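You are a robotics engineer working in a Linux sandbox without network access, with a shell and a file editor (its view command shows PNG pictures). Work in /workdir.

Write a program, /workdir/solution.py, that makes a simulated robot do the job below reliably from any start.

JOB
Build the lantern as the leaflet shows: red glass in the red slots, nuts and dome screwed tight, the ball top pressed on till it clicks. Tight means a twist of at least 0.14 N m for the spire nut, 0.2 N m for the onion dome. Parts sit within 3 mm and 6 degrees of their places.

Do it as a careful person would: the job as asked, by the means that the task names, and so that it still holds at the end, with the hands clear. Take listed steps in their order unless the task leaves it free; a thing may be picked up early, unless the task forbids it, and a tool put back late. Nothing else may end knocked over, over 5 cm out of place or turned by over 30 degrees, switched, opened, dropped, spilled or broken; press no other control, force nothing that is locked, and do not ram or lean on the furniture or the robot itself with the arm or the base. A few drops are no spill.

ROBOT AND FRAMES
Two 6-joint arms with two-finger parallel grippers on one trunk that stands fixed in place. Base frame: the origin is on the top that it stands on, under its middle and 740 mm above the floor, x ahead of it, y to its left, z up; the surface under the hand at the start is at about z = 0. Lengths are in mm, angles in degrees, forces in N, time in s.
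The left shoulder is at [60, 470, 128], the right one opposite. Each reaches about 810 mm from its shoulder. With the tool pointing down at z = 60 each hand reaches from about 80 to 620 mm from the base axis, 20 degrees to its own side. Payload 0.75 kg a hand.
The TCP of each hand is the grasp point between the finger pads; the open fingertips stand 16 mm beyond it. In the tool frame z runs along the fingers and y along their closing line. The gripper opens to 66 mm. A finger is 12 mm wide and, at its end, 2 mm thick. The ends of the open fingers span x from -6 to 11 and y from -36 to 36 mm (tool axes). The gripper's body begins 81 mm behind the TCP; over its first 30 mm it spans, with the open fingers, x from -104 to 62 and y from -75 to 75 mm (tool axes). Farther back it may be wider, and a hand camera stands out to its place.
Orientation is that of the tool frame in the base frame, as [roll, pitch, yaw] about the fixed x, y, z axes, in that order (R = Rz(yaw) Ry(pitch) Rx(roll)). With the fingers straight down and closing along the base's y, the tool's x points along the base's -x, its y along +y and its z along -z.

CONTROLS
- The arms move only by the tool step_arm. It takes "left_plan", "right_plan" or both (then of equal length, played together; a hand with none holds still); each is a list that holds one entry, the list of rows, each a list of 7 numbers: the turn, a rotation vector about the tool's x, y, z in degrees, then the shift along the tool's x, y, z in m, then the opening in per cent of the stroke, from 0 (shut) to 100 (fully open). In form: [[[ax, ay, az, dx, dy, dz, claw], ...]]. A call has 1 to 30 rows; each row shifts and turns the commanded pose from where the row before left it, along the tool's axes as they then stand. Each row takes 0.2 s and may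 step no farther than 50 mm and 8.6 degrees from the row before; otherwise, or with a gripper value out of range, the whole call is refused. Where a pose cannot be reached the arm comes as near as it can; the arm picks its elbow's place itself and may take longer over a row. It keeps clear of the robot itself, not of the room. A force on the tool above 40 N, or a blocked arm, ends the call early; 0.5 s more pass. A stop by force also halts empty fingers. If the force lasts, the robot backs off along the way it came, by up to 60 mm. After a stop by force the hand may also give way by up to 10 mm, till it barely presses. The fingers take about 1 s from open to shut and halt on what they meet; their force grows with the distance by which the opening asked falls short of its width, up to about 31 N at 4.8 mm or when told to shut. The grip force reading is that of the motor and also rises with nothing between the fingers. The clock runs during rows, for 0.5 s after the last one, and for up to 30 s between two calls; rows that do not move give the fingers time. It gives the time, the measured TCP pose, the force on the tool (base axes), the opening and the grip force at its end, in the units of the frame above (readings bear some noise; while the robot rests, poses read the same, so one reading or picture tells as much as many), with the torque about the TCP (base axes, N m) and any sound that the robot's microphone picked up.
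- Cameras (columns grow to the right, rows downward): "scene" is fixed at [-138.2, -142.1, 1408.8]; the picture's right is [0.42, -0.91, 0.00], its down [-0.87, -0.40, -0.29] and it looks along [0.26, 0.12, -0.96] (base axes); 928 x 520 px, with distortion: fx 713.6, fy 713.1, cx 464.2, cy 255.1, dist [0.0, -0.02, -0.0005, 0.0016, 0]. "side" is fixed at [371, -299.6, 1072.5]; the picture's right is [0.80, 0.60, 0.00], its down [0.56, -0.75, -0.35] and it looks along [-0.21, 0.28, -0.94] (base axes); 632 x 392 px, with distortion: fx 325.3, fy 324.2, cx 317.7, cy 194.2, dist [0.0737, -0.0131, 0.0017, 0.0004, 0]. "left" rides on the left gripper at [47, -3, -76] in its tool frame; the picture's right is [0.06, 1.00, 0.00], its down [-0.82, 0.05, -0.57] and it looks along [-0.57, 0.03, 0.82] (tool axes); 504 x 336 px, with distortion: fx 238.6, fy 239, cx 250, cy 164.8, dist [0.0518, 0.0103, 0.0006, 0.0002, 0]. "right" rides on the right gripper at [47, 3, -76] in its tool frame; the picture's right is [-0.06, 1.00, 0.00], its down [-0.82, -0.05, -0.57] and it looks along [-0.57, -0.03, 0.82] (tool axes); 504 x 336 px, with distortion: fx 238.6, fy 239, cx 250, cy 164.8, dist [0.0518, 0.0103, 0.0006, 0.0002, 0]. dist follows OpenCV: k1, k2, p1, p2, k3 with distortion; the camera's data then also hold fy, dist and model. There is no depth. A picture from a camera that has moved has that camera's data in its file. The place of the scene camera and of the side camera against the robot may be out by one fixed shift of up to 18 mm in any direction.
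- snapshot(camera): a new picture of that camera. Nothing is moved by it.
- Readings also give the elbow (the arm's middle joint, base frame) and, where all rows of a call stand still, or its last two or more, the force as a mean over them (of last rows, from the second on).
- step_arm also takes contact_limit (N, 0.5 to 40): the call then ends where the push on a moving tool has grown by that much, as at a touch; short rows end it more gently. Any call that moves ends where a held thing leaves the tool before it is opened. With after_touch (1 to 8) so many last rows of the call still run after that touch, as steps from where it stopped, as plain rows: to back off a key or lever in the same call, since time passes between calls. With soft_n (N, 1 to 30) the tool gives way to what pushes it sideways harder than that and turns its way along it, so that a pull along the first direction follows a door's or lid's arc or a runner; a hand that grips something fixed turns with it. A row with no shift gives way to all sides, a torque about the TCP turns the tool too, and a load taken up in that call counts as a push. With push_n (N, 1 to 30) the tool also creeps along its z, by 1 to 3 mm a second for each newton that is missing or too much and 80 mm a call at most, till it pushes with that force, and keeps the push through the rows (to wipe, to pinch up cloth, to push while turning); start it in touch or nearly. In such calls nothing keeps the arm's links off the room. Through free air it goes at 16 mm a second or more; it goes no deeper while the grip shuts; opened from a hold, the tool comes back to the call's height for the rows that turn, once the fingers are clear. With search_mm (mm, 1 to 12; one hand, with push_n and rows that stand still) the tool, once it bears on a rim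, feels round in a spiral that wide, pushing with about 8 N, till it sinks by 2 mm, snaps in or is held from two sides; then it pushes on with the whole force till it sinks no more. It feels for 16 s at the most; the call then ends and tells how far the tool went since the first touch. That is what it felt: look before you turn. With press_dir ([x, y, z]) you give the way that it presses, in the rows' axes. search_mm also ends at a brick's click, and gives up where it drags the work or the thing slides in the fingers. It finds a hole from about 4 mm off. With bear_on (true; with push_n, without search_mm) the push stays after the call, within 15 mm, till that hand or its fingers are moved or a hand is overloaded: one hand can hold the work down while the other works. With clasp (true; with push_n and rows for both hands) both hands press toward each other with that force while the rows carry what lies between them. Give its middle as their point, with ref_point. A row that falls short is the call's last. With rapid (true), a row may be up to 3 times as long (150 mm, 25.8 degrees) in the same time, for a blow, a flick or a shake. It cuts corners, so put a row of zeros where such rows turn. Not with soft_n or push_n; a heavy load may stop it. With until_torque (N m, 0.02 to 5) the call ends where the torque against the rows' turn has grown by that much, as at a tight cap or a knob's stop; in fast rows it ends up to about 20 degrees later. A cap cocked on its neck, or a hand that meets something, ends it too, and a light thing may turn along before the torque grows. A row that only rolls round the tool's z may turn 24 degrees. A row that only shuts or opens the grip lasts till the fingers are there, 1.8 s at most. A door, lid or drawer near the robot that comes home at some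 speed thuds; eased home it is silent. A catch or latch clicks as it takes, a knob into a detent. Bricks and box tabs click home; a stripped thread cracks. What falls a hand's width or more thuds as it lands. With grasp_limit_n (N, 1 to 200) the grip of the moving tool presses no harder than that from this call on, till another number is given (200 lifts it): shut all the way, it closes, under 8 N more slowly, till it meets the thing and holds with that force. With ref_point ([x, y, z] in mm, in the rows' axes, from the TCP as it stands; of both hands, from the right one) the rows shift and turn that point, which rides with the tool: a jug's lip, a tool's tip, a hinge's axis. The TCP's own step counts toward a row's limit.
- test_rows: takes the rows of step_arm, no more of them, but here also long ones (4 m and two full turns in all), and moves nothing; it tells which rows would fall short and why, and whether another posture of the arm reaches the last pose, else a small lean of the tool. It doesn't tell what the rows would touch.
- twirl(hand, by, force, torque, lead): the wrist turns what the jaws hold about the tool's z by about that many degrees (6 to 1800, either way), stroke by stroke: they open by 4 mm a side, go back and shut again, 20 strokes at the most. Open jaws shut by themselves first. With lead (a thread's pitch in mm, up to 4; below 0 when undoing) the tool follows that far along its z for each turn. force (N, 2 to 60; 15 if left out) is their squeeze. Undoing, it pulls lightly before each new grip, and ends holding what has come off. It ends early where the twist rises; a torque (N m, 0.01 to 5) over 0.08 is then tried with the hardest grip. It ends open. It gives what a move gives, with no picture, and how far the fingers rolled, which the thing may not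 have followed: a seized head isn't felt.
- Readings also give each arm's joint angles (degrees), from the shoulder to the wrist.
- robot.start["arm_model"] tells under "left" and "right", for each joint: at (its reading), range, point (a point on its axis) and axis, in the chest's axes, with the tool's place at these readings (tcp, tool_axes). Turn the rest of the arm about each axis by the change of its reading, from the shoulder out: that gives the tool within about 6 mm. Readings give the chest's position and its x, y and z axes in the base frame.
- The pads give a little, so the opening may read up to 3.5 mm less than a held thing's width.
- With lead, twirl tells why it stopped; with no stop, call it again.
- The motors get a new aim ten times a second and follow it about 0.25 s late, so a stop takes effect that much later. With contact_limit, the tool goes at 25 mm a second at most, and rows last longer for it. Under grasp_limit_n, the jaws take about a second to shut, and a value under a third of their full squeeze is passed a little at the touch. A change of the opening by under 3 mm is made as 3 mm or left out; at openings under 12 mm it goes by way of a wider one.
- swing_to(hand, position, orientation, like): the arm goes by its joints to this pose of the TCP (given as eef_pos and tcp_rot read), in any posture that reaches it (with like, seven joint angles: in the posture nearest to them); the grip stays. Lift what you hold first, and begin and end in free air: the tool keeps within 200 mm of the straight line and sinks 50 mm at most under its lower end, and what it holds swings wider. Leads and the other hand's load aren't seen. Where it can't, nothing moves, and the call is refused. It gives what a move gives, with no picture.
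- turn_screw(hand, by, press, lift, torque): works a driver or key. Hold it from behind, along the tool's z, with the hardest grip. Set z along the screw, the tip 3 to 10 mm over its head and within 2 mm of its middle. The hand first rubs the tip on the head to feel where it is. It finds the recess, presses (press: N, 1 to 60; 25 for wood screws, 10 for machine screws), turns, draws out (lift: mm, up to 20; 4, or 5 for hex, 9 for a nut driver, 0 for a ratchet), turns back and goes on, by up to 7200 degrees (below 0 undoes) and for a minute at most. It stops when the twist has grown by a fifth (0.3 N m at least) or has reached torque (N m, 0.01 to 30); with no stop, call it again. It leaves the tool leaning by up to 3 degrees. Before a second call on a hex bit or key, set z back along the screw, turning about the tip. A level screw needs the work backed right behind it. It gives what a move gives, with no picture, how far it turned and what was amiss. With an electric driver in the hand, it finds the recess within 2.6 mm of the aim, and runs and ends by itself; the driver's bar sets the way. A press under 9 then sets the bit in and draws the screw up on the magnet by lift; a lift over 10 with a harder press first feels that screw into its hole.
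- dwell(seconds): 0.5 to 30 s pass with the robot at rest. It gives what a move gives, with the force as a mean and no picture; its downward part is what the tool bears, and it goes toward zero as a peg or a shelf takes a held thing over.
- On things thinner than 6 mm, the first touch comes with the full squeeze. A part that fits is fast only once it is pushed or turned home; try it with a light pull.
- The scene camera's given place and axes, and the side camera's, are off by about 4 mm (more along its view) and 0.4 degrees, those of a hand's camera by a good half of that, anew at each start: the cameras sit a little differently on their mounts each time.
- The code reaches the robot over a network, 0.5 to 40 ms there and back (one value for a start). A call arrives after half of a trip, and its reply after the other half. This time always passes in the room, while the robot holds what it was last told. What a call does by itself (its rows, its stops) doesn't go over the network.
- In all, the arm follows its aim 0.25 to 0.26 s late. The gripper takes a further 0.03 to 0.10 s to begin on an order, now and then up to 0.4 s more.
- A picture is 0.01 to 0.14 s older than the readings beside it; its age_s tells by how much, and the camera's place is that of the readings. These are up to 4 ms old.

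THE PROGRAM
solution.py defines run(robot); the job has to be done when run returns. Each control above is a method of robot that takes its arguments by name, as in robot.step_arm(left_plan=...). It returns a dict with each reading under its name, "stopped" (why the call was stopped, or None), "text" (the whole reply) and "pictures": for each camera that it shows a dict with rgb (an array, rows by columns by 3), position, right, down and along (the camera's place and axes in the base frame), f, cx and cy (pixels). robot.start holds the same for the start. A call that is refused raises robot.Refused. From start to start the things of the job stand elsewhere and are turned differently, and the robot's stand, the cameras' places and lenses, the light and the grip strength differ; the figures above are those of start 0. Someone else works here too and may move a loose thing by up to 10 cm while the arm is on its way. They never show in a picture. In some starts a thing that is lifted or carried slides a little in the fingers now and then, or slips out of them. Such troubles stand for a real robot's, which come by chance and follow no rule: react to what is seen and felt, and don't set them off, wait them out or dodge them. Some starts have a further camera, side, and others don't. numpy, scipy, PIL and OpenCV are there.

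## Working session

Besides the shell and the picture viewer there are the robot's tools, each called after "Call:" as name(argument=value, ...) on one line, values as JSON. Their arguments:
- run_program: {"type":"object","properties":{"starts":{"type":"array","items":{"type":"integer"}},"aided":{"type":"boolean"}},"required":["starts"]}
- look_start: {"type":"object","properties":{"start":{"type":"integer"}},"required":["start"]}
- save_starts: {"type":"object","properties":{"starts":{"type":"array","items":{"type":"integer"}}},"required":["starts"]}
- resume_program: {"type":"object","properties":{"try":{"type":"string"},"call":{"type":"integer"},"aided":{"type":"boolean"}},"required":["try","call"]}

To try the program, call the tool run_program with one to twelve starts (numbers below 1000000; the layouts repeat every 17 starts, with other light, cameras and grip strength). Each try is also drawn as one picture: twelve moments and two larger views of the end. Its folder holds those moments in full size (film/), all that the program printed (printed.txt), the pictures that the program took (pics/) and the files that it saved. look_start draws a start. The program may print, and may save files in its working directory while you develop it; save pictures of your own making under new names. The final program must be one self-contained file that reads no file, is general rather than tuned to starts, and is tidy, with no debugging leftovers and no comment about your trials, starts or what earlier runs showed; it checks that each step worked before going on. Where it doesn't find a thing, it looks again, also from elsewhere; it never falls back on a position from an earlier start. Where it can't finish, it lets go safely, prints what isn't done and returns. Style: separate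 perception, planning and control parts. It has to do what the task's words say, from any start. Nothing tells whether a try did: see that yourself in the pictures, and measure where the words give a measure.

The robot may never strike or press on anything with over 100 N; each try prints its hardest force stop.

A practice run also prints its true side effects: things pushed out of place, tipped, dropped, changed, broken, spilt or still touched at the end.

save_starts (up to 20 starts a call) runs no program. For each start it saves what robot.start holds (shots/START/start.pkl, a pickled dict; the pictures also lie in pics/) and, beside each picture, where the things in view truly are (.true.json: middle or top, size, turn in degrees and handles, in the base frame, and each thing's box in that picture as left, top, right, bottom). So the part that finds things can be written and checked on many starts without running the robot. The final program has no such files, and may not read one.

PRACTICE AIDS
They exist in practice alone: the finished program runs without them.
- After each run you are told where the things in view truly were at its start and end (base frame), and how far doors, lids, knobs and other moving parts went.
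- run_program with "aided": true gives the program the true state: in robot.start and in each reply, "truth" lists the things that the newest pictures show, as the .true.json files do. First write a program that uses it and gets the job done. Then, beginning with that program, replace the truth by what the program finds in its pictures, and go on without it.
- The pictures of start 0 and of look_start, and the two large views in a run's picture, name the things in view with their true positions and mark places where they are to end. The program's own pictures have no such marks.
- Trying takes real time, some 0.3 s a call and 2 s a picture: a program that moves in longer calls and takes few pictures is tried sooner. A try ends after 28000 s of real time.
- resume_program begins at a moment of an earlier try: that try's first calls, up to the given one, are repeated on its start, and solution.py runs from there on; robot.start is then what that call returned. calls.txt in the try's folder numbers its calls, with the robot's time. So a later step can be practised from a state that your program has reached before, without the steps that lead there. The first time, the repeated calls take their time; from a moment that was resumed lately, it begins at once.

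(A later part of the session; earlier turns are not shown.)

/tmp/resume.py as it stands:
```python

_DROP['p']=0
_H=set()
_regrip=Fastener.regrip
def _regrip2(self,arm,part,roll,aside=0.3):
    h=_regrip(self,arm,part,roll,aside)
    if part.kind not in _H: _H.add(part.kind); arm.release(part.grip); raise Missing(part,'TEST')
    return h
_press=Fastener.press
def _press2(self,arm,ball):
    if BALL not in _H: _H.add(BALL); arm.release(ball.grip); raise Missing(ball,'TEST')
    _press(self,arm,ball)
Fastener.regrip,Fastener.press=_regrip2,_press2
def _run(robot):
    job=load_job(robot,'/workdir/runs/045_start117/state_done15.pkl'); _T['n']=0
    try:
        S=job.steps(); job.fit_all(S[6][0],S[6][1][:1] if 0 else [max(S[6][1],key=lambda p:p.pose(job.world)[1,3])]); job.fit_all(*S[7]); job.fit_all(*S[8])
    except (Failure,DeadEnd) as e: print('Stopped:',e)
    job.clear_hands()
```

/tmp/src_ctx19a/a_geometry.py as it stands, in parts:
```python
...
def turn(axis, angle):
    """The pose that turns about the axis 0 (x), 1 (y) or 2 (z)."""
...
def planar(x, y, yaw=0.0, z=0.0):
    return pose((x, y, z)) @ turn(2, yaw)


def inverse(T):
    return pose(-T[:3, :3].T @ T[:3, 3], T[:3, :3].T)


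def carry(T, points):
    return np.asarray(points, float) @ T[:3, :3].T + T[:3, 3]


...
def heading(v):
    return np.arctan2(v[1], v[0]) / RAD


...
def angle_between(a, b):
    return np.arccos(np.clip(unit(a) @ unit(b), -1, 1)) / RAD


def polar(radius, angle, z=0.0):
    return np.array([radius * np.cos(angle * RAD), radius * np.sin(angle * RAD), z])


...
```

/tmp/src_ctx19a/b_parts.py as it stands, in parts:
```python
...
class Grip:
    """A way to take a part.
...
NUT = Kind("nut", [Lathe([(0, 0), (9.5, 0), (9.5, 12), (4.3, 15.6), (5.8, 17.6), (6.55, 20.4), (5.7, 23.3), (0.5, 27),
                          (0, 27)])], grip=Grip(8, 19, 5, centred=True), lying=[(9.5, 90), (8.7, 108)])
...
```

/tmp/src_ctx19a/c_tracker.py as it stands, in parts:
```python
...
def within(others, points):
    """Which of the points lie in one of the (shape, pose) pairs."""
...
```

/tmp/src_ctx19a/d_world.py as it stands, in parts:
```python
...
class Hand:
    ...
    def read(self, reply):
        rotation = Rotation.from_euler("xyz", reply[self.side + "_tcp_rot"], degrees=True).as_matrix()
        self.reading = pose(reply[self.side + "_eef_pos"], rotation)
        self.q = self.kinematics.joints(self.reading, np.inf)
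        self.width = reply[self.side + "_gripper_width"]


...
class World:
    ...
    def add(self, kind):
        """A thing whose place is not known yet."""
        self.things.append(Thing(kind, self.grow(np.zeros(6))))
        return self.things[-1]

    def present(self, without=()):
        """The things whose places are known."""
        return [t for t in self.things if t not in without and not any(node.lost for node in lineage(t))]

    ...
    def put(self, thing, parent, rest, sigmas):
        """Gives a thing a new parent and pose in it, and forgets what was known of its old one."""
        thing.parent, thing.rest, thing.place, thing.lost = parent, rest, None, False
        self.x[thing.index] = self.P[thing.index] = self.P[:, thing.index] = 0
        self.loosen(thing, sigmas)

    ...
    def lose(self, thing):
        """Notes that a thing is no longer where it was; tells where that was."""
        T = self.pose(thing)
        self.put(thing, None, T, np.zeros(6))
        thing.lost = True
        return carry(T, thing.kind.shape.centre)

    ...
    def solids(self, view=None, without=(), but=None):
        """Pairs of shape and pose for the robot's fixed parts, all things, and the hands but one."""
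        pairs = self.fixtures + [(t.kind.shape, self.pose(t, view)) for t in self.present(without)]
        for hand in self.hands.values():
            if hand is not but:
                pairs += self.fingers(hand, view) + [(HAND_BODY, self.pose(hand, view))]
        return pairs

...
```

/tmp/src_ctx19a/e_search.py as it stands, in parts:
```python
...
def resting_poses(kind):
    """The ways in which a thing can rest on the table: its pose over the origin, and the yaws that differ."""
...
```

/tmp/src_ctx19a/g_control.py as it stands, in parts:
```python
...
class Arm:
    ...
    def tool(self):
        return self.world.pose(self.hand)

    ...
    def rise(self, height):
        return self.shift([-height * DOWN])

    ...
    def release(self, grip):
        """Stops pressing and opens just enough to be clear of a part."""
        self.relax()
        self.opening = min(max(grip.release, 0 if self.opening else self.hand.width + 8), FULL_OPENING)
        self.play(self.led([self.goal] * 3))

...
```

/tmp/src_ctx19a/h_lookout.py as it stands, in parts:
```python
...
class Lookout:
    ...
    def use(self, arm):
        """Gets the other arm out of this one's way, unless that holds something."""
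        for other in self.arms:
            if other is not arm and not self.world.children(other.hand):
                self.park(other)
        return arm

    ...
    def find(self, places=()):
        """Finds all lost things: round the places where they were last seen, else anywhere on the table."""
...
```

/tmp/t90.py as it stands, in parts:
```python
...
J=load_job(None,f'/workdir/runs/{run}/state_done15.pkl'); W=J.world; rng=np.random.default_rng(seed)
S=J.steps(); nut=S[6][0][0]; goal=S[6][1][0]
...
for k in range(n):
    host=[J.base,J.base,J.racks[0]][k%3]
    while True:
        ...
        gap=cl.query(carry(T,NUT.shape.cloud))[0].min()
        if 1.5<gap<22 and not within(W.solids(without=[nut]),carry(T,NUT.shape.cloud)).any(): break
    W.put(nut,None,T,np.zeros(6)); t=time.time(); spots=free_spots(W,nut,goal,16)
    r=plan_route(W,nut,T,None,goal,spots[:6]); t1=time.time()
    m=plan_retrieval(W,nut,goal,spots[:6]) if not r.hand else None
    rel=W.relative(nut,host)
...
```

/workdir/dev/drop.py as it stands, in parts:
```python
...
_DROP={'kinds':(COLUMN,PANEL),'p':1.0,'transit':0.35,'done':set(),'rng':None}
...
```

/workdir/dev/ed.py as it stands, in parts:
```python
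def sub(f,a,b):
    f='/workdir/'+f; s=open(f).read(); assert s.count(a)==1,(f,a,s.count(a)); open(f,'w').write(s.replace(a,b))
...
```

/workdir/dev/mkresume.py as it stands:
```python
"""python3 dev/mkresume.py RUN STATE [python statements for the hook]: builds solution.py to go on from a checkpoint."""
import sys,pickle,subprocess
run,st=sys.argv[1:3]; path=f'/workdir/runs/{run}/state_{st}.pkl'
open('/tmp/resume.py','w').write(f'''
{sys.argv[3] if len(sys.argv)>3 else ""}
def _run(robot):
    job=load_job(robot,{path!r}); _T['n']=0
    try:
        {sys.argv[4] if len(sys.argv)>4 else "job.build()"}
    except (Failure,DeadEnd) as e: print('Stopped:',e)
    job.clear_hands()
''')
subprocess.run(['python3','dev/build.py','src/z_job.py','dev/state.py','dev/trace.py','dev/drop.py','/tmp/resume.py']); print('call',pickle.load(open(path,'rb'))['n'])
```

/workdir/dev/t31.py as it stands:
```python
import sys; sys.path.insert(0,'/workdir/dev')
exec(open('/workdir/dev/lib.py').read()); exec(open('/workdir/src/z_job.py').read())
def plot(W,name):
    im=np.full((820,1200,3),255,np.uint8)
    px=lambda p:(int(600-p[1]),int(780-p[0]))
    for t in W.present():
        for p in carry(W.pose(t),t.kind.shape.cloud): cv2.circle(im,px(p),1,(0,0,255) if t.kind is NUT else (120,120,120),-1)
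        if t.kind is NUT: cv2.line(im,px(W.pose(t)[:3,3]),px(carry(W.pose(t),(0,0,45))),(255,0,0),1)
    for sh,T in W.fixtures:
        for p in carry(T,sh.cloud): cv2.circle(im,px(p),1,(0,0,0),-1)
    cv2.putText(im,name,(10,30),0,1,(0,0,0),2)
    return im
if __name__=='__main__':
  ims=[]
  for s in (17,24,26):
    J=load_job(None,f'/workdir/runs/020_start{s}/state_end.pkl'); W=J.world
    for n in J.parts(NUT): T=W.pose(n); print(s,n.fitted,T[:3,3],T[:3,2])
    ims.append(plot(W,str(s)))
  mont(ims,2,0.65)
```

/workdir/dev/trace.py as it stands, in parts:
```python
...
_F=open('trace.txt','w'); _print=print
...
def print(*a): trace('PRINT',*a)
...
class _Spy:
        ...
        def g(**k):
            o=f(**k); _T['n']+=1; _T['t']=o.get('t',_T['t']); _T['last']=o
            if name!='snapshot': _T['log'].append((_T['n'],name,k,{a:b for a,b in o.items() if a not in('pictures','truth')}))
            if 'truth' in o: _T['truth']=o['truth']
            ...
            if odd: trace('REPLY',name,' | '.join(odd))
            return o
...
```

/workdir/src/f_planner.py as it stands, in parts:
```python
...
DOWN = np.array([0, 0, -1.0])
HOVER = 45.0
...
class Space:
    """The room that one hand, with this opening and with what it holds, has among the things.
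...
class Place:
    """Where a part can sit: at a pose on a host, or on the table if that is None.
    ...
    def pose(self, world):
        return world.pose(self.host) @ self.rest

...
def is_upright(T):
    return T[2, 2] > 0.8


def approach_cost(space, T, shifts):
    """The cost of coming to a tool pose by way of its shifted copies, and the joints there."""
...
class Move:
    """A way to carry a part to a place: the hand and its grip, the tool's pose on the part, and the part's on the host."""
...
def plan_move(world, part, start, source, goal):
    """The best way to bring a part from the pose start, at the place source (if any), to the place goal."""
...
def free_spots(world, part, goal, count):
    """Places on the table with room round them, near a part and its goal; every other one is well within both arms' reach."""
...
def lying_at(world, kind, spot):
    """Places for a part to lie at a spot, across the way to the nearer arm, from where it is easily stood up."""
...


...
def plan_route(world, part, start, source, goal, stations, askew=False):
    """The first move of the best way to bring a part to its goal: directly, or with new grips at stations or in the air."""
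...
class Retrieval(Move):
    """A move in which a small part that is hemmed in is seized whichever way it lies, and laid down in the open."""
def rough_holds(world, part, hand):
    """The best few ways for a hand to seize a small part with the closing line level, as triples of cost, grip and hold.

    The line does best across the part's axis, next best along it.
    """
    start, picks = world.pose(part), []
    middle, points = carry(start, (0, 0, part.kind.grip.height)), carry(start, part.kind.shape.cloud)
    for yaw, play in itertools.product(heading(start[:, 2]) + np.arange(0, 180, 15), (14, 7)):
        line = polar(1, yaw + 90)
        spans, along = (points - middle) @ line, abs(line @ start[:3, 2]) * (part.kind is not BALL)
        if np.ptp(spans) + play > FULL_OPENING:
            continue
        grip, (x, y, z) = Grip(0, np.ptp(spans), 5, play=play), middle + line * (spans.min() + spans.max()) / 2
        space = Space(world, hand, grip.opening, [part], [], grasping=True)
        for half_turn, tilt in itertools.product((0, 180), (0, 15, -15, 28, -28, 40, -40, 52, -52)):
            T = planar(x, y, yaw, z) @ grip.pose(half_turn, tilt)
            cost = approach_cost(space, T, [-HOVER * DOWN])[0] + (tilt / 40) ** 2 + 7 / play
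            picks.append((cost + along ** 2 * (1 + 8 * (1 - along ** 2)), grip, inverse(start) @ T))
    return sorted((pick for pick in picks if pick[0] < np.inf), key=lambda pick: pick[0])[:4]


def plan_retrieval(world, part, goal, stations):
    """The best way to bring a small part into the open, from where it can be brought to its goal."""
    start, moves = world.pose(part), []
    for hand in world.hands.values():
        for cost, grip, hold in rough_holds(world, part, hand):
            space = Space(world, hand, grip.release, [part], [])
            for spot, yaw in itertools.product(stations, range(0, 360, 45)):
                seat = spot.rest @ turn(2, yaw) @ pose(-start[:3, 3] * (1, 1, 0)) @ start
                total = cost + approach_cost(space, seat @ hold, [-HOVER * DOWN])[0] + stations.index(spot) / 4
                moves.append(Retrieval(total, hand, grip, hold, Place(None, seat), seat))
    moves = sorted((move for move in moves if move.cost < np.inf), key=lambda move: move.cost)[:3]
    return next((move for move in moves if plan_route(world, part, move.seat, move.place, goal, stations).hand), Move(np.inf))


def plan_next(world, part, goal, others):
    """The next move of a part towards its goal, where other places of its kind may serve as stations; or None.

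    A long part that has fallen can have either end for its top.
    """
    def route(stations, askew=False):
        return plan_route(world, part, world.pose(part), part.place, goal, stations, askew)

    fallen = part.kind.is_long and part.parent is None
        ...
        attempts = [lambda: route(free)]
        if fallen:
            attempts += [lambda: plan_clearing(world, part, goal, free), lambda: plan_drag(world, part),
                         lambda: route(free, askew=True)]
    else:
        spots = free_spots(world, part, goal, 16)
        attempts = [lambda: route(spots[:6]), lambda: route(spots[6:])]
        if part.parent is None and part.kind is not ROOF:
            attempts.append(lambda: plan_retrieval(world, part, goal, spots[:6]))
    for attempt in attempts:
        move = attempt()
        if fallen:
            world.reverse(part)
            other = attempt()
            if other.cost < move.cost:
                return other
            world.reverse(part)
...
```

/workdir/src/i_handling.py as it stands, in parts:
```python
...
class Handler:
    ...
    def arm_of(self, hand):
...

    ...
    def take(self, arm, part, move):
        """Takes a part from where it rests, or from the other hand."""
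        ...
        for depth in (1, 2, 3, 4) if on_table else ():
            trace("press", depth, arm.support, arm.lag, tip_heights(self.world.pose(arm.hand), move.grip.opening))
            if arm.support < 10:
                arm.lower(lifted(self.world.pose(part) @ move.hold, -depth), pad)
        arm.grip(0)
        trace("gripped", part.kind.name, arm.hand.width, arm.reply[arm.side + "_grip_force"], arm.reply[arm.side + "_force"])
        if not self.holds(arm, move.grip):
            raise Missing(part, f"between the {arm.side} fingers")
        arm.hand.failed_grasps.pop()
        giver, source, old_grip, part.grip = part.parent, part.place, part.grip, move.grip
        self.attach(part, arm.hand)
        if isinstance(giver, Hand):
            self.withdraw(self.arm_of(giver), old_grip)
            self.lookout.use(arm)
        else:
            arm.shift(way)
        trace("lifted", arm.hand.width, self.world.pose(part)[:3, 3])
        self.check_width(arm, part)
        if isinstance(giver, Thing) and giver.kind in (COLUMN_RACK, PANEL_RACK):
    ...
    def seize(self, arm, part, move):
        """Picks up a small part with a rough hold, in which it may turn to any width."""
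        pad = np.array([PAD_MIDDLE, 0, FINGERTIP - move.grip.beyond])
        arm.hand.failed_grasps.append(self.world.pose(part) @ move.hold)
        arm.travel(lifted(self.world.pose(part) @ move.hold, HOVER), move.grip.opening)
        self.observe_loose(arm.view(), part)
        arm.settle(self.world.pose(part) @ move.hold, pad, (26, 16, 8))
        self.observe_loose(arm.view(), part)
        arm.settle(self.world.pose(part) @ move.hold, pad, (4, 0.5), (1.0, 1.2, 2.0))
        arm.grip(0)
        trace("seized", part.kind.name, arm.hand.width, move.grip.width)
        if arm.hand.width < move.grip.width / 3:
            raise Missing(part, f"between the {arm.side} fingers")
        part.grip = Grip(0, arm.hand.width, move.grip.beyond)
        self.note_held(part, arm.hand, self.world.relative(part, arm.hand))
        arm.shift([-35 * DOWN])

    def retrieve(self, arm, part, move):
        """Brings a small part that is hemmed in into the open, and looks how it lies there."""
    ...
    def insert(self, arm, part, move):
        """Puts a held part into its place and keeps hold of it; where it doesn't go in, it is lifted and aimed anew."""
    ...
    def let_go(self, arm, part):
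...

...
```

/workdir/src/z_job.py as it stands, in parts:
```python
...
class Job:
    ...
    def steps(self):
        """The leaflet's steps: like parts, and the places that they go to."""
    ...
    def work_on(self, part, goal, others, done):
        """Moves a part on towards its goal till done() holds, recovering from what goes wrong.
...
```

```bash
cd /workdir && export OMP_NUM_THREADS=1 OPENBLAS_NUM_THREADS=1 && python3 - <<'EOF'
s=open('/workdir/src/f_planner.py').read()
a=s.index('def plan_retrieval'); b=s.index('def plan_next')
s=s[:a]+'''def plan_retrieval(world, part, goal, spots):
    """The best way to bring a small part to a spot in the open, from where it can be brought to its goal."""
    start = world.pose(part)
    stations = [spot for spot in spots if plan_move(world, part, spot.rest, spot, goal).hand][:3]
    best = {spot: Move(np.inf) for spot in spots[:8]}
    for hand in world.hands.values() if stations else ():
        for cost, grip, hold in rough_holds(world, part, hand):
            space = Space(world, hand, grip.release, [part], [])
            for spot, yaw in itertools.product(best, range(0, 360, 45)):
                seat = spot.rest @ turn(2, yaw) @ pose(-start[:3, 3] * (1, 1, 0)) @ start
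                awkward = min(angle_between(seat[:3, 2], place.rest[:3, 2]) for place in lying_at(world, NUT, spot)) / 60
                total = cost + awkward + spots.index(spot) / 4 + approach_cost(space, seat @ hold, [-HOVER * DOWN])[0]
                if total < best[spot].cost:
                    best[spot] = Retrieval(total, hand, grip, hold, Place(None, seat), seat)
    moves = sorted((move for move in best.values() if move.hand), key=lambda move: move.cost)
    return next((move for move in moves if plan_route(world, part, move.seat, move.place, goal, stations).hand), Move(np.inf))


'''+s[b:]
s=s.replace('plan_retrieval(world, part, goal, spots[:6])','plan_retrieval(world, part, goal, spots)')
open('/workdir/src/f_planner.py','w').write(s)
EOF
sed -i 's/plan_retrieval(W,nut,goal,spots\[:6\]) if not r.hand else None/plan_retrieval(W,nut,goal,spots)/; s/r=plan_route(W,nut,T,None,goal,spots\[:6\])/r=Move(np.inf)/' /tmp/t90.py
cat > /tmp/hook.py <<'EOF'
_DROP['p']=0
def lay(job,nut,goal):
    W=job.world; S=W.pose(nut); up=Place(None,planar(*S[:2,3])); best=Move(np.inf)
    for spot in [up]+free_spots(W,nut,goal,4):
        for place in lying_at(W,NUT,spot):
            m=plan_move(W,nut,place.rest,place,up)
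            if m.cost<best.cost: best,L=m,place
        if best.hand: break
    W.put(nut,None,planar(*S[:2,3],heading(best.seat[:,0])),(1,1,.3,.1,.1,1))
    arm=job.lookout.use(job.handler.arm_of(best.hand)); m=Move(0,best.hand,best.grip,best.hold,L,L.rest)
    job.handler.take(arm,nut,m); job.handler.insert(arm,nut,m); W.put(nut,None,L.rest,np.zeros(6)); job.handler.let_go(arm,nut); job.lookout.find([W.lose(nut)])
    print('laid',W.pose(nut)[:3,3],W.pose(nut)[:3,2])
def hem(job,nut,host,skews,rng):
    W=job.world; start=W.pose(nut); middle,points=carry(start,(0,0,8)),carry(start,NUT.shape.cloud); picks=[]
    cl=cKDTree(np.vstack([carry(W.pose(o),o.kind.shape.cloud) for o in W.present([nut])]))
    for hand,skew,half,tilt in itertools.product(W.hands.values(),skews,(0,180),(28,-28,40,-40) if host is job.base else (0,15,-15)):
        yaw=heading(start[:,2])+skew; line=polar(1,yaw+90); sp=(points-middle)@line; grip=Grip(0,np.ptp(sp),5,play=14); x,y,z=middle+line*(sp.min()+sp.max())/2
        T=planar(x,y,yaw,z)@grip.pose(half,tilt); space=Space(W,hand,grip.opening,[nut],[])
        if approach_cost(space,T,[-HOVER*DOWN])[0]<np.inf: picks.append((hand,grip,inverse(start)@T,space))
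    for _ in range(20000):
        c=W.pose(host)[:3,3]*(1,1,0)+polar(rng.uniform(80,125) if host is job.base else rng.uniform(20,150),rng.uniform(0,360))
        seat=planar(*c[:2],rng.uniform(0,360))@pose(-start[:3,3]*(1,1,0))@start; p=carry(seat,NUT.shape.cloud)
        if not 5<cl.query(p)[0].min()<10 or within(W.solids(without=[nut]),p).any(): continue
        for hand,grip,hold,space in picks:
            if approach_cost(space,seat@hold,[-HOVER*DOWN])[0]<2.5:
                print('hem',hand.side,c,grip.width); arm=job.lookout.use(job.handler.arm_of(hand))
                job.handler.retrieve(arm,nut,Retrieval(0,hand,grip,hold,Place(None,seat),seat)); print('hemmed',W.pose(nut)[:3,3],seat[:3,3],W.pose(nut)[:3,2],seat[:3,2]); return
_next=plan_next; _F=set()
def plan_next(world,part,goal,others):
    if part in _F:
        _F.discard(part); m=plan_retrieval(world,part,goal,free_spots(world,part,goal,16))
        print('forced retrieval',m.hand and (m.hand.side,m.grip.width,m.grip.opening,angle_between((world.pose(part)@m.hold)[:3,2],DOWN),m.seat[:3,3]))
        if m.hand: return m
    return _next(world,part,goal,others)
def test(job):
    nuts,rods=job.steps()[6]; rng=np.random.default_rng(1)
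    for nut,rod,host,skews in zip(nuts,rods,(job.base,job.base,job.racks[0]),((90,),(45,135),(90,75,105))):
        try: lay(job,nut,rod); hem(job,nut,host,skews,rng)
        except Failure as e: print('setup trouble',e); [a.release(NUT.grip) for a in job.lookout.arms]; [a.rise(45) for a in job.lookout.arms if a.tool[2,3]<100]; job.lookout.find([job.world.lose(nut)])
        _F.add(nut); print('t',job.lookout.arms[0].reply['t'])
        job.work_on(nut,rod,[],lambda: nut not in _F and not nut.lost and nut.parent is None and is_upright(job.world.pose(nut))); print('stood',job.world.pose(nut)[:3,3])
EOF
python3 dev/mkresume.py 045_start117 done15 "$(cat /tmp/hook.py)" "test(job)"; cat dev/build.py | head -20; python3 -c "import solution"; grep -n "def trace(" -A8 dev/trace.py; (timeout 45 python3 /tmp/t90.py 042_start95 1 12 > /tmp/o1 2>&1 &  timeout 45 python3 /tmp/t90.py 045_start119 3 12 > /tmp/o2 2>&1; wait); cat /tmp/o1 /tmp/o2
```

```text
call 631
import glob,sys
files=sorted(glob.glob('/workdir/src/[a-y]_*.py'))+[sys.argv[1] if len(sys.argv)>1 else '/workdir/src/z_job.py']
for extra in sys.argv[2:]: files.append(extra)
open('/workdir/solution.py','w').write('\n'.join(open(f).read().rstrip('\n')+'\n' for f in files))
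12:def trace(*a): _print(f"[{_T['n']} {_T['t']:.0f}s]",*map(_fmt,a),file=_F,flush=True)
13-def print(*a): trace('PRINT',*a)
14-def _draw(world,view,items,name):
15-    pic=view.picture; s=2
16-    im=cv2.resize(cv2.LUT(np.ascontiguousarray(pic.rgb[...,::-1]),(255*(np.arange(256)/255)**.8).astype(np.uint8)),None,fx=s,fy=s)
17-    for sh,T,others,col in items:
18-        for p in Outline(pic,sh,T,others).pixels: cv2.circle(im,tuple(((p+.5)*s*16-8).astype(int)),10,col,-1,cv2.LINE_AA,4)
19-    cv2.imwrite(name,im,[cv2.IMWRITE_JPEG_QUALITY,85])
20-def trace_fit(world,view,thing,fit,which=()):
042_start95 base [363. -50.] gap 10 axis-vs-radial 70 route False 0.0s RETRIEVE right cost 3.7 w 29 open 43 tilt 28 along 0.97 9.3s
042_start95 base [219.  95.] gap 7 axis-vs-radial 40 route False 0.0s RETRIEVE left cost 3.6 w 29 open 43 tilt 15 along 0.97 13.1s
042_start95 column rack [298. 319.] gap 14 axis-vs-radial 97 route False 0.0s RETRIEVE left cost 0.8 w 19 open 33 tilt 0 along 0.00 10.9s
045_start119 base [404.  74.] gap 14 axis-vs-radial 122 route False 0.0s RETRIEVE left cost 3.8 w 27 open 41 tilt 28 along 1.00 10.8s
045_start119 base [370. 101.] gap 15 axis-vs-radial -153 route False 0.0s RETRIEVE left cost 2.2 w 19 open 33 tilt 28 along 0.00 11.1s
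045_start119 column rack [ 76. 213.] gap 14 axis-vs-radial 54 route False 0.0s RETRIEVE left cost 2.2 w 27 open 41 tilt 0 along 1.00 11.9s
```

Call:
resume_program(try="045_start117", call=631)

```text
start 117: the program crashed; ended at 808 s after 2 calls; force stops 0; side effects: none; picture: runs/057_start117/film.png
truly, at the start (base frame, mm): lantern base middle [257.0, -23.0, 63.0], turned -83.0 degrees; candle socket middle [428.0, -263.0, 14.0], turned -56.0 degrees; short candle middle [445.0, -93.0, 29.0], turned 45.0 degrees; lantern column middle [228.0, 368.0, 60.0], turned -72.0 degrees; pierced brass panel middle [447.0, 373.0, 59.0], turned -31.0 degrees; lantern column middle [244.0, 320.0, 60.0], turned -72.0 degrees; red glass panel middle [445.0, 223.0, 59.0], turned -31.0 degrees; lantern column middle [260.0, 273.0, 60.0], turned -72.0 degrees; pierced brass panel middle [446.0, 323.0, 59.0], turned -31.0 degrees; lantern column middle [275.0, 225.0, 60.0], turned -72.0 degrees; red glass panel middle [444.0, 173.0, 59.0], turned -31.0 degrees; lantern column middle [291.0, 178.0, 60.0], turned -72.0 degrees; pierced brass panel middle [445.0, 273.0, 59.0], turned -31.0 degrees; lantern column middle [307.0, 130.0, 60.0], turned -72.0 degrees; red glass panel middle [443.0, 123.0, 59.0], turned -31.0 degrees; lantern roof middle [165.0, -303.0, 14.0], turned -85.0 degrees
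truly, at the end (base frame, mm): lantern base middle [257.0, -23.0, 63.0], turned -83.0 degrees; candle socket middle [256.0, -23.0, 30.0], turned 39.0 degrees; lantern column middle [249.0, 39.0, 64.0], turned -114.0 degrees; pierced brass panel middle [278.0, 26.0, 63.0], turned -23.0 degrees; lantern column middle [199.0, 2.0, 64.0], turned -98.0 degrees; red glass panel middle [223.0, 20.0, 63.0], turned -144.0 degrees; lantern column middle [306.0, 14.0, 64.0], turned -98.0 degrees; pierced brass panel middle [203.0, -28.0, 63.0], turned -83.0 degrees; lantern column middle [207.0, -60.0, 64.0], turned -59.0 degrees; red glass panel middle [310.0, -17.0, 63.0], turned -83.0 degrees; lantern column middle [314.0, -48.0, 64.0], turned -83.0 degrees; red glass panel middle [236.0, -72.0, 63.0], turned -23.0 degrees; lantern roof middle [257.0, -22.0, 126.0], turned -83.0 degrees; spire nut middle [378.0, -243.0, 14.0], turned -88.0 degrees; spire nut middle [105.0, -108.0, 14.0], turned -140.0 degrees; spire nut middle [290.0, -195.0, 14.0], turned 45.0 degrees
 "solution.py", line 2026, in observe
    trace_fit(self.world, view, thing, best, [s is moved for s in spreads])
    ~~~~~~~~~^^^^^^^^^^^^^^^^^^^^^^^^^^^^^^^^^^^^^^^^^^^^^^^^^^^^^^^^^^^^^^
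  File "solution.py", line 3062, in trace_fit
    else: trace('fit',n,thing.kind.name,'match',fit.match,'n',fit.count,'cost',fit.cost,'d',to_twist(inverse(E)@fit.T),*(['LOOSE'] if which and not which[0] else []))
          ~~~~~^^^^^^^^^^^^^^^^^^^^^^^^^^^^^^^^^^^^^^^^^^^^^^^^^^^^^^^^^^^^^^^^^^^^^^^^^^^^^^^^^^^^^^^^^^^^^^^^^^^^^^^^^^^^^^^^^^^^^^^^^^^^^^^^^^^^^^^^^^^^^^^^^^^^^^^
  File "solution.py", line 3051, in trace
    def trace(*a): _print(f"[{_T['n']} {_T['t']:.0f}s]",*map(_fmt,a),file=_F,flush=True)
                   ~~~~~~^^^^^^^^^^^^^^^^^^^^^^^^^^^^^^^^^^^^^^^^^^^^^^^^^^^^^^^^^^^^^^^
AttributeError: 'set' object has no attribute 'write'

During handling of the above exception, another exception occurred:

Traceback (most recent call last):
  File "solution.py", line 3119, in run
    import traceback; print(''.join(traceback.format_exc().splitlines(True)[-12:]))
                      ~~~~~^^^^^^^^^^^^^^^^^^^^^^^^^^^^^^^^^^^^^^^^^^^^^^^^^^^^^^^^
  File "solution.py", line 3052, in print
    def print(*a): trace('PRINT',*a)
                   ~~~~~^^^^^^^^^^^^
  File "solution.py", line 3051, in trace
    def trace(*a): _print(f"[{_T['n']} {_T['t']:.0f}s]",*map(_fmt,a),file=_F,flush=True)
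                   ~~~~~~^^^^^^^^^^^^^^^^^^^^^^^^^^^^^^^^^^^^^^^^^^^^^^^^^^^^^^^^^^^^^^^
AttributeError: 'set' object has no attribute 'write'

During handling of the above exception, another exception occurred:

Traceback (most recent call last):
  File "solution.py", line 3121, in run
    if 'L' in _T: save_state(_T['L'],'end')
                  ~~~~~~~~~~^^^^^^^^^^^^^^^
  File "solution.py", line 3006, in save_state
    pickle.dump(d,open(f'state_{name}.pkl','wb')); trace('CHECKPOINT',name,'call',_T['n'])
                                                   ~~~~~^^^^^^^^^^^^^^^^^^^^^^^^^^^^^^^^^^
  File "solution.py", line 3051, in trace
    def trace(*a): _print(f"[{_T['n']} {_T['t']:.0f}s]",*map(_fmt,a),file=_F,flush=True)
                   ~~~~~~^^^^^^^^^^^^^^^^^^^^^^^^^^^^^^^^^^^^^^^^^^^^^^^^^^^^^^^^^^^^^^^
AttributeError: 'set' object has no attribute 'write'
```

```bash
cd /workdir && sed -i 's/\b_F\b/_FORCED/g; s/\b_next\b/_plan_next0/g' /tmp/hook.py && python3 dev/mkresume.py 045_start117 done15 "$(cat /tmp/hook.py)" "test(job)" && python3 -c "import solution"; grep -n "^def lay\|^def hem\|^def test" solution.py
```

```text
call 631
3165:def lay(job,nut,goal):
3176:def hem(job,nut,host,skews,rng):
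3198:def test(job):
```

Call:
resume_program(try="045_start117", call=631)

```text
start 117: the program ran to its end; ended at 1274 s after 297 calls; force stops 0; side effects: none; picture: runs/058_start117/film.png
truly, at the start (base frame, mm): lantern base middle [257.0, -23.0, 63.0], turned -83.0 degrees; candle socket middle [428.0, -263.0, 14.0], turned -56.0 degrees; short candle middle [445.0, -93.0, 29.0], turned 45.0 degrees; lantern column middle [228.0, 368.0, 60.0], turned -72.0 degrees; pierced brass panel middle [447.0, 373.0, 59.0], turned -31.0 degrees; lantern column middle [244.0, 320.0, 60.0], turned -72.0 degrees; red glass panel middle [445.0, 223.0, 59.0], turned -31.0 degrees; lantern column middle [260.0, 273.0, 60.0], turned -72.0 degrees; pierced brass panel middle [446.0, 323.0, 59.0], turned -31.0 degrees; lantern column middle [275.0, 225.0, 60.0], turned -72.0 degrees; red glass panel middle [444.0, 173.0, 59.0], turned -31.0 degrees; lantern column middle [291.0, 178.0, 60.0], turned -72.0 degrees; pierced brass panel middle [445.0, 273.0, 59.0], turned -31.0 degrees; lantern column middle [307.0, 130.0, 60.0], turned -72.0 degrees; red glass panel middle [443.0, 123.0, 59.0], turned -31.0 degrees; lantern roof middle [165.0, -303.0, 14.0], turned -85.0 degrees
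truly, at the end (base frame, mm): lantern base middle [257.0, -23.0, 63.0], turned -83.0 degrees; candle socket middle [256.0, -23.0, 30.0], turned 39.0 degrees; lantern column middle [249.0, 39.0, 64.0], turned -114.0 degrees; pierced brass panel middle [278.0, 26.0, 63.0], turned -23.0 degrees; lantern column middle [199.0, 2.0, 64.0], turned -98.0 degrees; red glass panel middle [223.0, 20.0, 63.0], turned -144.0 degrees; lantern column middle [306.0, 14.0, 64.0], turned -98.0 degrees; pierced brass panel middle [203.0, -28.0, 63.0], turned -83.0 degrees; lantern column middle [207.0, -60.0, 64.0], turned -59.0 degrees; red glass panel middle [310.0, -17.0, 63.0], turned -83.0 degrees; lantern column middle [314.0, -48.0, 64.0], turned -83.0 degrees; red glass panel middle [236.0, -72.0, 63.0], turned -23.0 degrees; lantern roof middle [257.0, -22.0, 126.0], turned -83.0 degrees; spire nut middle [362.0, -259.0, 14.0], turned -19.0 degrees; spire nut middle [138.0, -182.0, 14.0], turned -132.0 degrees; spire nut middle [287.0, -199.0, 14.0], turned 63.0 degrees
troubles 0 | [296 1269s] PRINT stood [ 364.79 -261.1     0.1 ] | [297 1274s] real 574.71 cpu 100.11 MB 193
```

```bash
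cd /workdir; ls runs/058_start117 | head -20 | tr '\n' ' '; f=$(grep -l "PRINT" runs/058_start117/*.txt runs/058_start117/*.log 2>/dev/null | xargs wc -l | sort -n | tail -2 | head -1 | awk '{print $2}'); grep -h "PRINT\|seized\|\] move" runs/058_start117/*.txt runs/058_start117/*.log 2>/dev/null | cut -c1-220; python3 - <<'EOF'
import re,glob,os
EOF
```

```text
calls.txt f0002_nut.jpg f0005_nut.jpg f0012_nut.jpg f0020_base.jpg f0024_base.jpg f0024_panel_rack.jpg f0026_nut.jpg f0028_nut.jpg f0030_nut.jpg f0034_nut.jpg f0047_base.jpg f0049_base.jpg f0051_base.jpg f0051_panel_rack.jpg f0053_nut.jpg f0055_nut.jpg f0057_nut.jpg f0061_nut.jpg f0080_nut.jpg troubles 0 | [296 1269s] PRINT stood [ 364.79 -261.1     0.1 ] | [297 1274s] real 574.71 cpu 100.11 MB 193
[28 844s] PRINT laid [ 280.85 -185.18    8.78] [ 0.56 -0.83 -0.  ]
[28 844s] PRINT hem right [ 282.67 -124.6     0.  ] 27.01
[37 856s] seized nut 26.10 27.01
[55 887s] PRINT hemmed [ 281.53 -123.56    9.1 ] [ 282.67 -124.6     8.78] [0.66 0.76 0.  ] [ 0.64  0.77 -0.  ]
[55 887s] PRINT t 803.50
[55 887s] PRINT forced retrieval ('right', (28.533354470333972), (42.533354470333975), (28.00000000021553), array([ 290. , -200. ,    9.1]))
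[55 887s] move nut right 3.78 tilt 96.96 grip 0 28.53 5 direct False [ 290.  -200.     9.1]
[64 908s] seized nut 27.00 28.53
[82 937s] move nut right 9.72 tilt 42.00 grip 8 19 5 direct False [ 290.   -200.      0.33]
[102 977s] PRINT stood [ 290.14 -200.61    0.13]
[134 1024s] PRINT laid [ 184.93 -155.31    8.89] [-1.   0.1  0. ]
[134 1024s] PRINT hem right [ 279.2  -115.57    0.  ] 27.19
[143 1034s] seized nut 24.90 27.19
[161 1067s] PRINT hemmed [ 279.81 -116.35    9.02] [ 279.2  -115.57    8.89] [-0.11 -0.99  0.  ] [-0.09 -1.    0.  ]
[161 1067s] PRINT t 803.50
[161 1067s] PRINT forced retrieval ('right', (21.4156348950917), (35.4156348950917), (28.00000000021554), array([ 200.  , -170.  ,    9.02]))
[161 1067s] move nut right 2.40 tilt 63.01 grip 0 21.42 5 direct False [ 200.   -170.      9.02]
[174 1089s] seized nut 19.50 21.42
[192 1116s] move nut right 7.35 tilt 42.00 grip 8 19 5 direct False [ 140.   -185.      0.33]
[215 1144s] PRINT stood [ 140.42 -183.49    0.13]
[246 1187s] PRINT laid [ 372.29 -233.42    8.85] [ 0.35 -0.94 -0.  ]
[246 1187s] PRINT t 803.50
[246 1187s] PRINT forced retrieval ('right', (18.955706592212167), (32.95570659221217), (0.00011459347208369784), array([ 365.  , -260.  ,    8.85]))
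[246 1187s] move nut right 1.02 tilt 90.04 grip 0 18.96 5 direct False [ 365.   -260.      8.85]
[259 1216s] seized nut 17.70 18.96
[277 1239s] move nut right 7.53 tilt 42.00 grip 8 19 5 direct False [ 365.   -260.      0.33]
[296 1269s] PRINT stood [ 364.79 -261.1     0.1 ]
```

View /workdir/runs/058_start117/film.png

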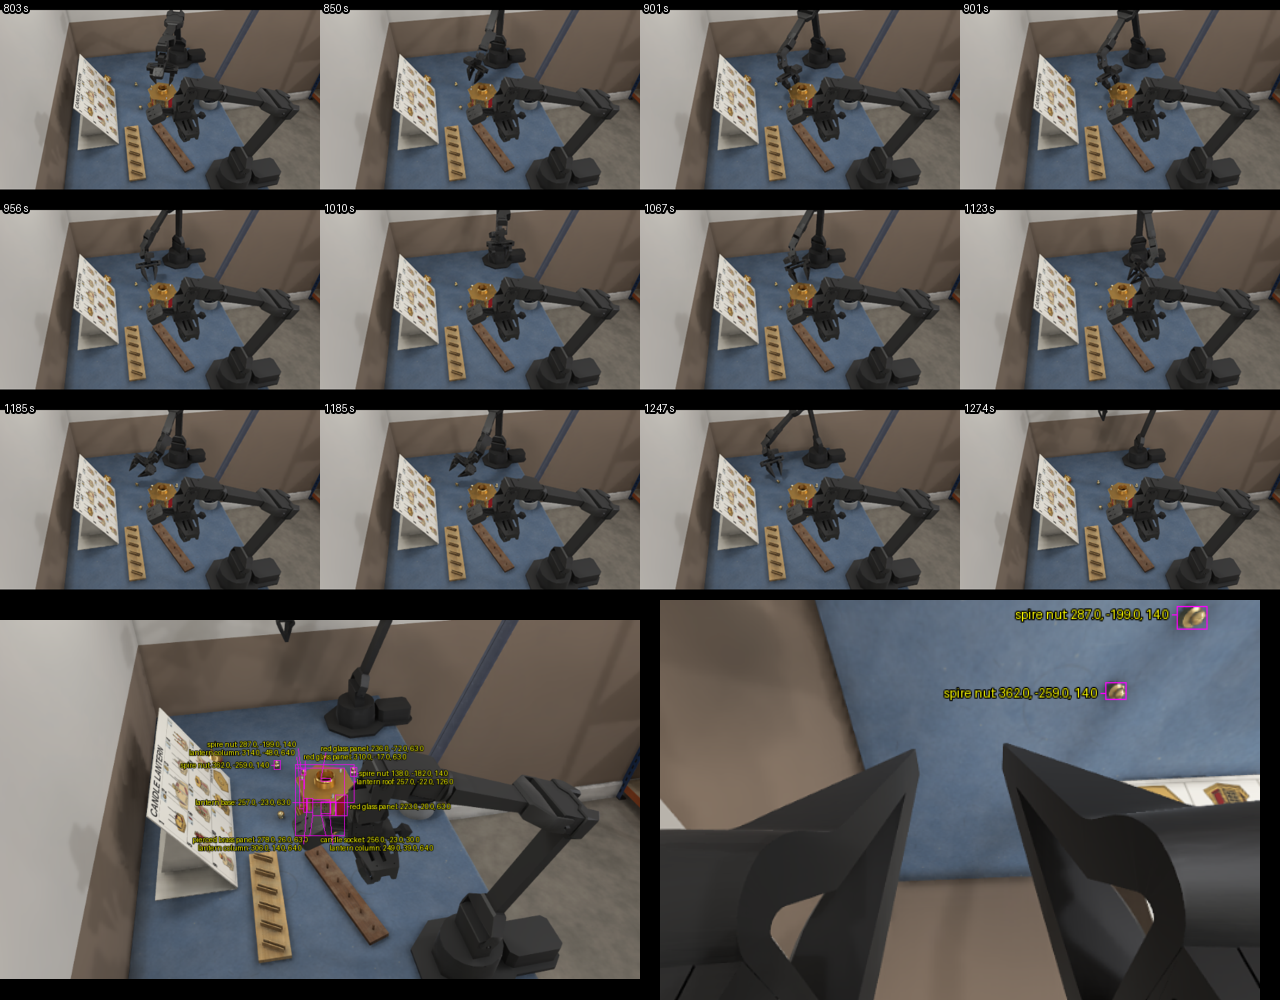

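```bash
cd /workdir && export OMP_NUM_THREADS=1 OPENBLAS_NUM_THREADS=1 && sed -e 's/^    r=plan_route.*/    t1=time.time(); print(host.kind.name,c[:2].round(),"gap %.1f"%gap,"axis vs host %.0f"%wrap(heading(T[:,2])-heading(W.pose(host)[:,0]),180),[[(round(float(c),1),round(g.width),round(angle_between((T@H)[:3,2],DOWN))) for c,g,H in rough_holds(W,nut,h)[:1]] for h in W.hands.values()],flush=True)\n    continue/' -e 's/if 1.5<gap<22/if gap<1.6/' -e 's/host=\[J.base,J.base,J.racks\[0\]\]/host=[J.base,J.racks[1],J.racks[0]]/' /tmp/t90.py > /tmp/t92.py; (timeout 35 python3 /tmp/t92.py 045_start121 1 18 > /tmp/o1 2>&1 &  timeout 35 python3 /tmp/t92.py 045_start119 3 18 > /tmp/o2 2>&1; wait); cat /tmp/o1 /tmp/o2 | cut -c1-200
```

```text
045_start121 base [206. -87.] gap 2 axis-vs-radial 60 route False 0.0s RETRIEVE right cost 6.5 w 29 open 43 tilt 40 along 0.97 11.9s
045_start121 panel rack [420. 239.] gap 1 axis-vs-radial -83 route False 0.0s RETRIEVE left cost 4.1 w 27 open 41 tilt 15 along 1.00 9.8s
045_start121 column rack [307. 259.] gap 2 axis-vs-radial 1 route False 0.0s RETRIEVE left cost 3.5 w 21 open 35 tilt 15 along 0.26 11.5s
045_start119 base [231. -37.] gap 1 axis-vs-radial 54 route False 0.0s RETRIEVE left cost 5.9 w 29 open 43 tilt 28 along 0.97 11.9s
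045_start119 panel rack [337. 397.] gap 1 axis-vs-radial 102 route False 0.0s RETRIEVE left cost 1.7 w 21 open 35 tilt 0 along 0.26 11.7s
045_start119 column rack [ 95. 242.] gap 2 axis-vs-radial 133 route False 0.0s RETRIEVE left cost 1.5 w 19 open 33 tilt 0 along 0.00 9.0s
```

```bash
cd /workdir && export OMP_NUM_THREADS=1 OPENBLAS_NUM_THREADS=1 && sed -n '1,/^for h in W.hands/p' /tmp/t90.py > /tmp/t93.py && cat >> /tmp/t93.py <<'EOF'
rack=J.racks[0]; sh=rack.kind.shape; print(sh.low,sh.high)
ax=int(np.argmin((sh.high-sh.low)[:2])); h=W.hands['left']
for gap,skew in itertools.product((0.5,-1,-2.5),{1:(0,15),2:(-20,40)}[seed]):
    T=planar(0,0,90*(1-ax)+skew)@resting_poses(NUT)[1][0]; p=carry(T,NUT.shape.cloud); d=np.zeros(3); d[ax]=sh.high[ax]+gap-p[:,ax].min()
    T=W.pose(rack)@pose(d)@T; W.put(nut,None,T,np.zeros(6))
    print(gap,skew,T[:3,3].round(),[(round(float(c),1),round(g.width),round(angle_between((T@H)[:3,2],DOWN))) for c,g,H in rough_holds(W,nut,h)[:2]],flush=True)
EOF
(timeout 35 python3 /tmp/t93.py 045_start121 1 18 > /tmp/o1 2>&1 &  timeout 35 python3 /tmp/t93.py 045_start121 2 18 > /tmp/o2 2>&1; wait); cat /tmp/o1 /tmp/o2 | cut -c1-200
```

```text
[-150.   -24.8    0. ] [150.   24.8  32. ]
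0.5 0 [236. 221.   9.] [(4.3, 27, 0), (4.4, 27, 15)]
0.5 15 [237. 222.   9.] [(3.7, 29, 0), (3.8, 29, 15)]
-1 0 [238. 221.   9.] []
-1 15 [238. 222.   9.] [(4.6, 29, 0), (4.7, 29, 15)]
-2.5 0 [239. 222.   9.] []
-2.5 15 [240. 222.   9.] [(7.1, 29, 52), (7.6, 29, 52)]
[-150.   -24.8    0. ] [150.   24.8  32. ]
0.5 -20 [232. 221.   9.] [(5.2, 29, 0), (5.2, 29, 15)]
0.5 40 [238. 225.   9.] [(4.9, 27, 0), (4.9, 27, 15)]
-1 -20 [234. 221.   9.] []
-1 40 [239. 225.   9.] [(5.7, 27, 0), (5.8, 27, 15)]
-2.5 -20 [235. 222.   9.] []
-2.5 40 [241. 225.   9.] [(8.3, 28, 52)]
```

```bash
cd /workdir && export OMP_NUM_THREADS=1 OPENBLAS_NUM_THREADS=1 && python3 - <<'EOF'
exec(open('/workdir/dev/ed.py').read())
sub('src/f_planner.py','''        for half_turn, tilt in itertools.product((0, 180), (0, 15, -15, 28, -28, 40, -40, 52, -52)):
            T = planar(x, y, yaw, z) @ grip.pose(half_turn, tilt)
            cost = approach_cost(space, T, [-HOVER * DOWN])[0] + (tilt / 40) ** 2 + 7 / play
''','''        for aside, half_turn, tilt in itertools.product((0, 3, -3), (0, 180), (0, 15, -15, 28, -28, 40, -40, 52, -52)):
            T = planar(x, y, yaw, z) @ pose((aside, 0, 0)) @ grip.pose(half_turn, tilt)
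            cost = approach_cost(space, T, [-HOVER * DOWN])[0] + (tilt / 40) ** 2 + 7 / play + abs(aside) / 2
''')
sub('src/i_handling.py','''        part.grip = Grip(0, arm.hand.width, move.grip.beyond)
''','''        arm.hand.failed_grasps.pop()
        part.grip = Grip(0, arm.hand.width, move.grip.beyond)
''')
EOF
(timeout 40 python3 /tmp/t93.py 045_start121 1 18 > /tmp/o1 2>&1 &  timeout 40 python3 /tmp/t93.py 045_start121 2 18 > /tmp/o2 2>&1; wait); cat /tmp/o1 /tmp/o2 | cut -c1-200; python3 dev/final.py && python3 dev/names.py && python3 -c "import solution" && cp solution.py /tmp/clean_059.py; diff /tmp/clean_056.py solution.py
```

```text
[-150.   -24.8    0. ] [150.   24.8  32. ]
0.5 0 [236. 221.   9.] [(4.2, 27, 0), (4.3, 27, 15)]
0.5 15 [237. 222.   9.] [(3.7, 29, 0), (3.8, 29, 15)]
-1 0 [238. 221.   9.] [(4.9, 27, 0), (5.0, 27, 15)]
-1 15 [238. 222.   9.] [(4.6, 29, 0), (4.6, 29, 0)]
-2.5 0 [239. 222.   9.] [(5.8, 27, 0), (5.9, 27, 15)]
-2.5 15 [240. 222.   9.] [(5.2, 29, 0), (5.3, 29, 15)]
[-150.   -24.8    0. ] [150.   24.8  32. ]
0.5 -20 [232. 221.   9.] [(5.0, 29, 0), (5.0, 29, 15)]
0.5 40 [238. 225.   9.] [(4.9, 27, 0), (4.9, 27, 15)]
-1 -20 [234. 221.   9.] [(5.8, 29, 0), (5.9, 29, 15)]
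-1 40 [239. 225.   9.] [(5.7, 27, 0), (5.8, 27, 15)]
-2.5 -20 [235. 222.   9.] [(6.9, 29, 0), (7.0, 29, 15)]
-2.5 40 [241. 225.   9.] [(6.4, 27, 0), (6.4, 27, 15)]
2963 lines; longest 127 False
unused ['finger_solids', 'run']
unused methods []
1671a1672,1714
> class Retrieval(Move):
>     """A move in which a small part that is hemmed in is seized whichever way it lies, and laid down in the open."""
> 
> 
> def rough_holds(world, part, hand):
>     """The best few ways for a hand to seize a small part with the closing line level, as triples of cost, grip and hold.
> 
>     The line does best across the part's axis, next best along it.
>     """
>     start, picks = world.pose(part), []
>     middle, points = carry(start, (0, 0, part.kind.grip.height)), carry(start, part.kind.shape.cloud)
>     for yaw, play in itertools.product(heading(start[:, 2]) + np.arange(0, 180, 15), (14, 7)):
>         line = polar(1, yaw + 90)
>         spans, along = (points - middle) @ line, abs(line @ start[:3, 2]) * (part.kind is not BALL)
>         if np.ptp(spans) + play > FULL_OPENING:
>             continue
>         grip, (x, y, z) = Grip(0, np.ptp(spans), 5, play=play), middle + line * (spans.min() + spans.max()) / 2
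>         space = Space(world, hand, grip.opening, [part], [], grasping=True)
>         for aside, half_turn, tilt in itertools.product((0, 3, -3), (0, 180), (0, 15, -15, 28, -28, 40, -40, 52, -52)):
>             T = planar(x, y, yaw, z) @ pose((aside, 0, 0)) @ grip.pose(half_turn, tilt)
>             cost = approach_cost(space, T, [-HOVER * DOWN])[0] + (tilt / 40) ** 2 + 7 / play + abs(aside) / 2
>             picks.append((cost + along ** 2 * (1 + 8 * (1 - along ** 2)), grip, inverse(start) @ T))
>     return sorted((pick for pick in picks if pick[0] < np.inf), key=lambda pick: pick[0])[:4]
> 
> 
> def plan_retrieval(world, part, goal, spots):
>     """The best way to bring a small part to a spot in the open, from where it can be brought to its goal."""
>     start = world.pose(part)
>     stations = [spot for spot in spots if plan_move(world, part, spot.rest, spot, goal).hand][:3]
>     best = {spot: Move(np.inf) for spot in spots[:8]}
>     for hand in world.hands.values() if stations else ():
>         for cost, grip, hold in rough_holds(world, part, hand):
>             space = Space(world, hand, grip.release, [part], [])
>             for spot, yaw in itertools.product(best, range(0, 360, 45)):
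>                 seat = spot.rest @ turn(2, yaw) @ pose(-start[:3, 3] * (1, 1, 0)) @ start
>                 awkward = min(angle_between(seat[:3, 2], place.rest[:3, 2]) for place in lying_at(world, NUT, spot)) / 60
>                 total = cost + awkward + spots.index(spot) / 4 + approach_cost(space, seat @ hold, [-HOVER * DOWN])[0]
>                 if total < best[spot].cost:
>                     best[spot] = Retrieval(total, hand, grip, hold, Place(None, seat), seat)
>     moves = sorted((move for move in best.values() if move.hand), key=lambda move: move.cost)
>     return next((move for move in moves if plan_route(world, part, move.seat, move.place, goal, stations).hand), Move(np.inf))
> 
> 
1689a1733,1734
>         if part.parent is None and part.kind is not ROOF:
>             attempts.append(lambda: plan_retrieval(world, part, goal, spots))
2367a2413,2441
>     def seize(self, arm, part, move):
>         """Picks up a small part with a rough hold, in which it may turn to any width."""
>         pad = np.array([PAD_MIDDLE, 0, FINGERTIP - move.grip.beyond])
>         arm.hand.failed_grasps.append(self.world.pose(part) @ move.hold)
>         arm.travel(lifted(self.world.pose(part) @ move.hold, HOVER), move.grip.opening)
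>         self.observe_loose(arm.view(), part)
>         arm.settle(self.world.pose(part) @ move.hold, pad, (26, 16, 8))
>         self.observe_loose(arm.view(), part)
>         arm.settle(self.world.pose(part) @ move.hold, pad, (4, 0.5), (1.0, 1.2, 2.0))
>         arm.grip(0)
>         if arm.hand.width < move.grip.width / 3:
>             raise Missing(part, f"between the {arm.side} fingers")
>         arm.hand.failed_grasps.pop()
>         part.grip = Grip(0, arm.hand.width, move.grip.beyond)
>         self.note_held(part, arm.hand, self.world.relative(part, arm.hand))
>         arm.shift([-35 * DOWN])
> 
>     def retrieve(self, arm, part, move):
>         """Brings a small part that is hemmed in into the open, and looks how it lies there."""
>         if part.parent is not arm.hand:
>             self.seize(arm, part, move)
>         if arm.hand.width < move.grip.width / 3:
>             raise Missing(part, f"in the {arm.side} hand")
>         arm.travel(lifted(move.seat @ move.hold, HOVER), still=0)
>         arm.settle(move.seat @ move.hold, np.array([0, 0, FINGERTIP]), (18, 8, 3, 0))
>         self.world.put(part, None, move.seat, np.zeros(6))
>         self.let_go(arm, part)
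>         self.lookout.find([self.world.lose(part)])
> 
2803,2804c2877,2878
<         if isinstance(move, Drag):
<             handler.drag(arm, part, move)
---
>         if isinstance(move, (Drag, Retrieval)):
>             (handler.drag if isinstance(move, Drag) else handler.retrieve)(arm, part, move)
```

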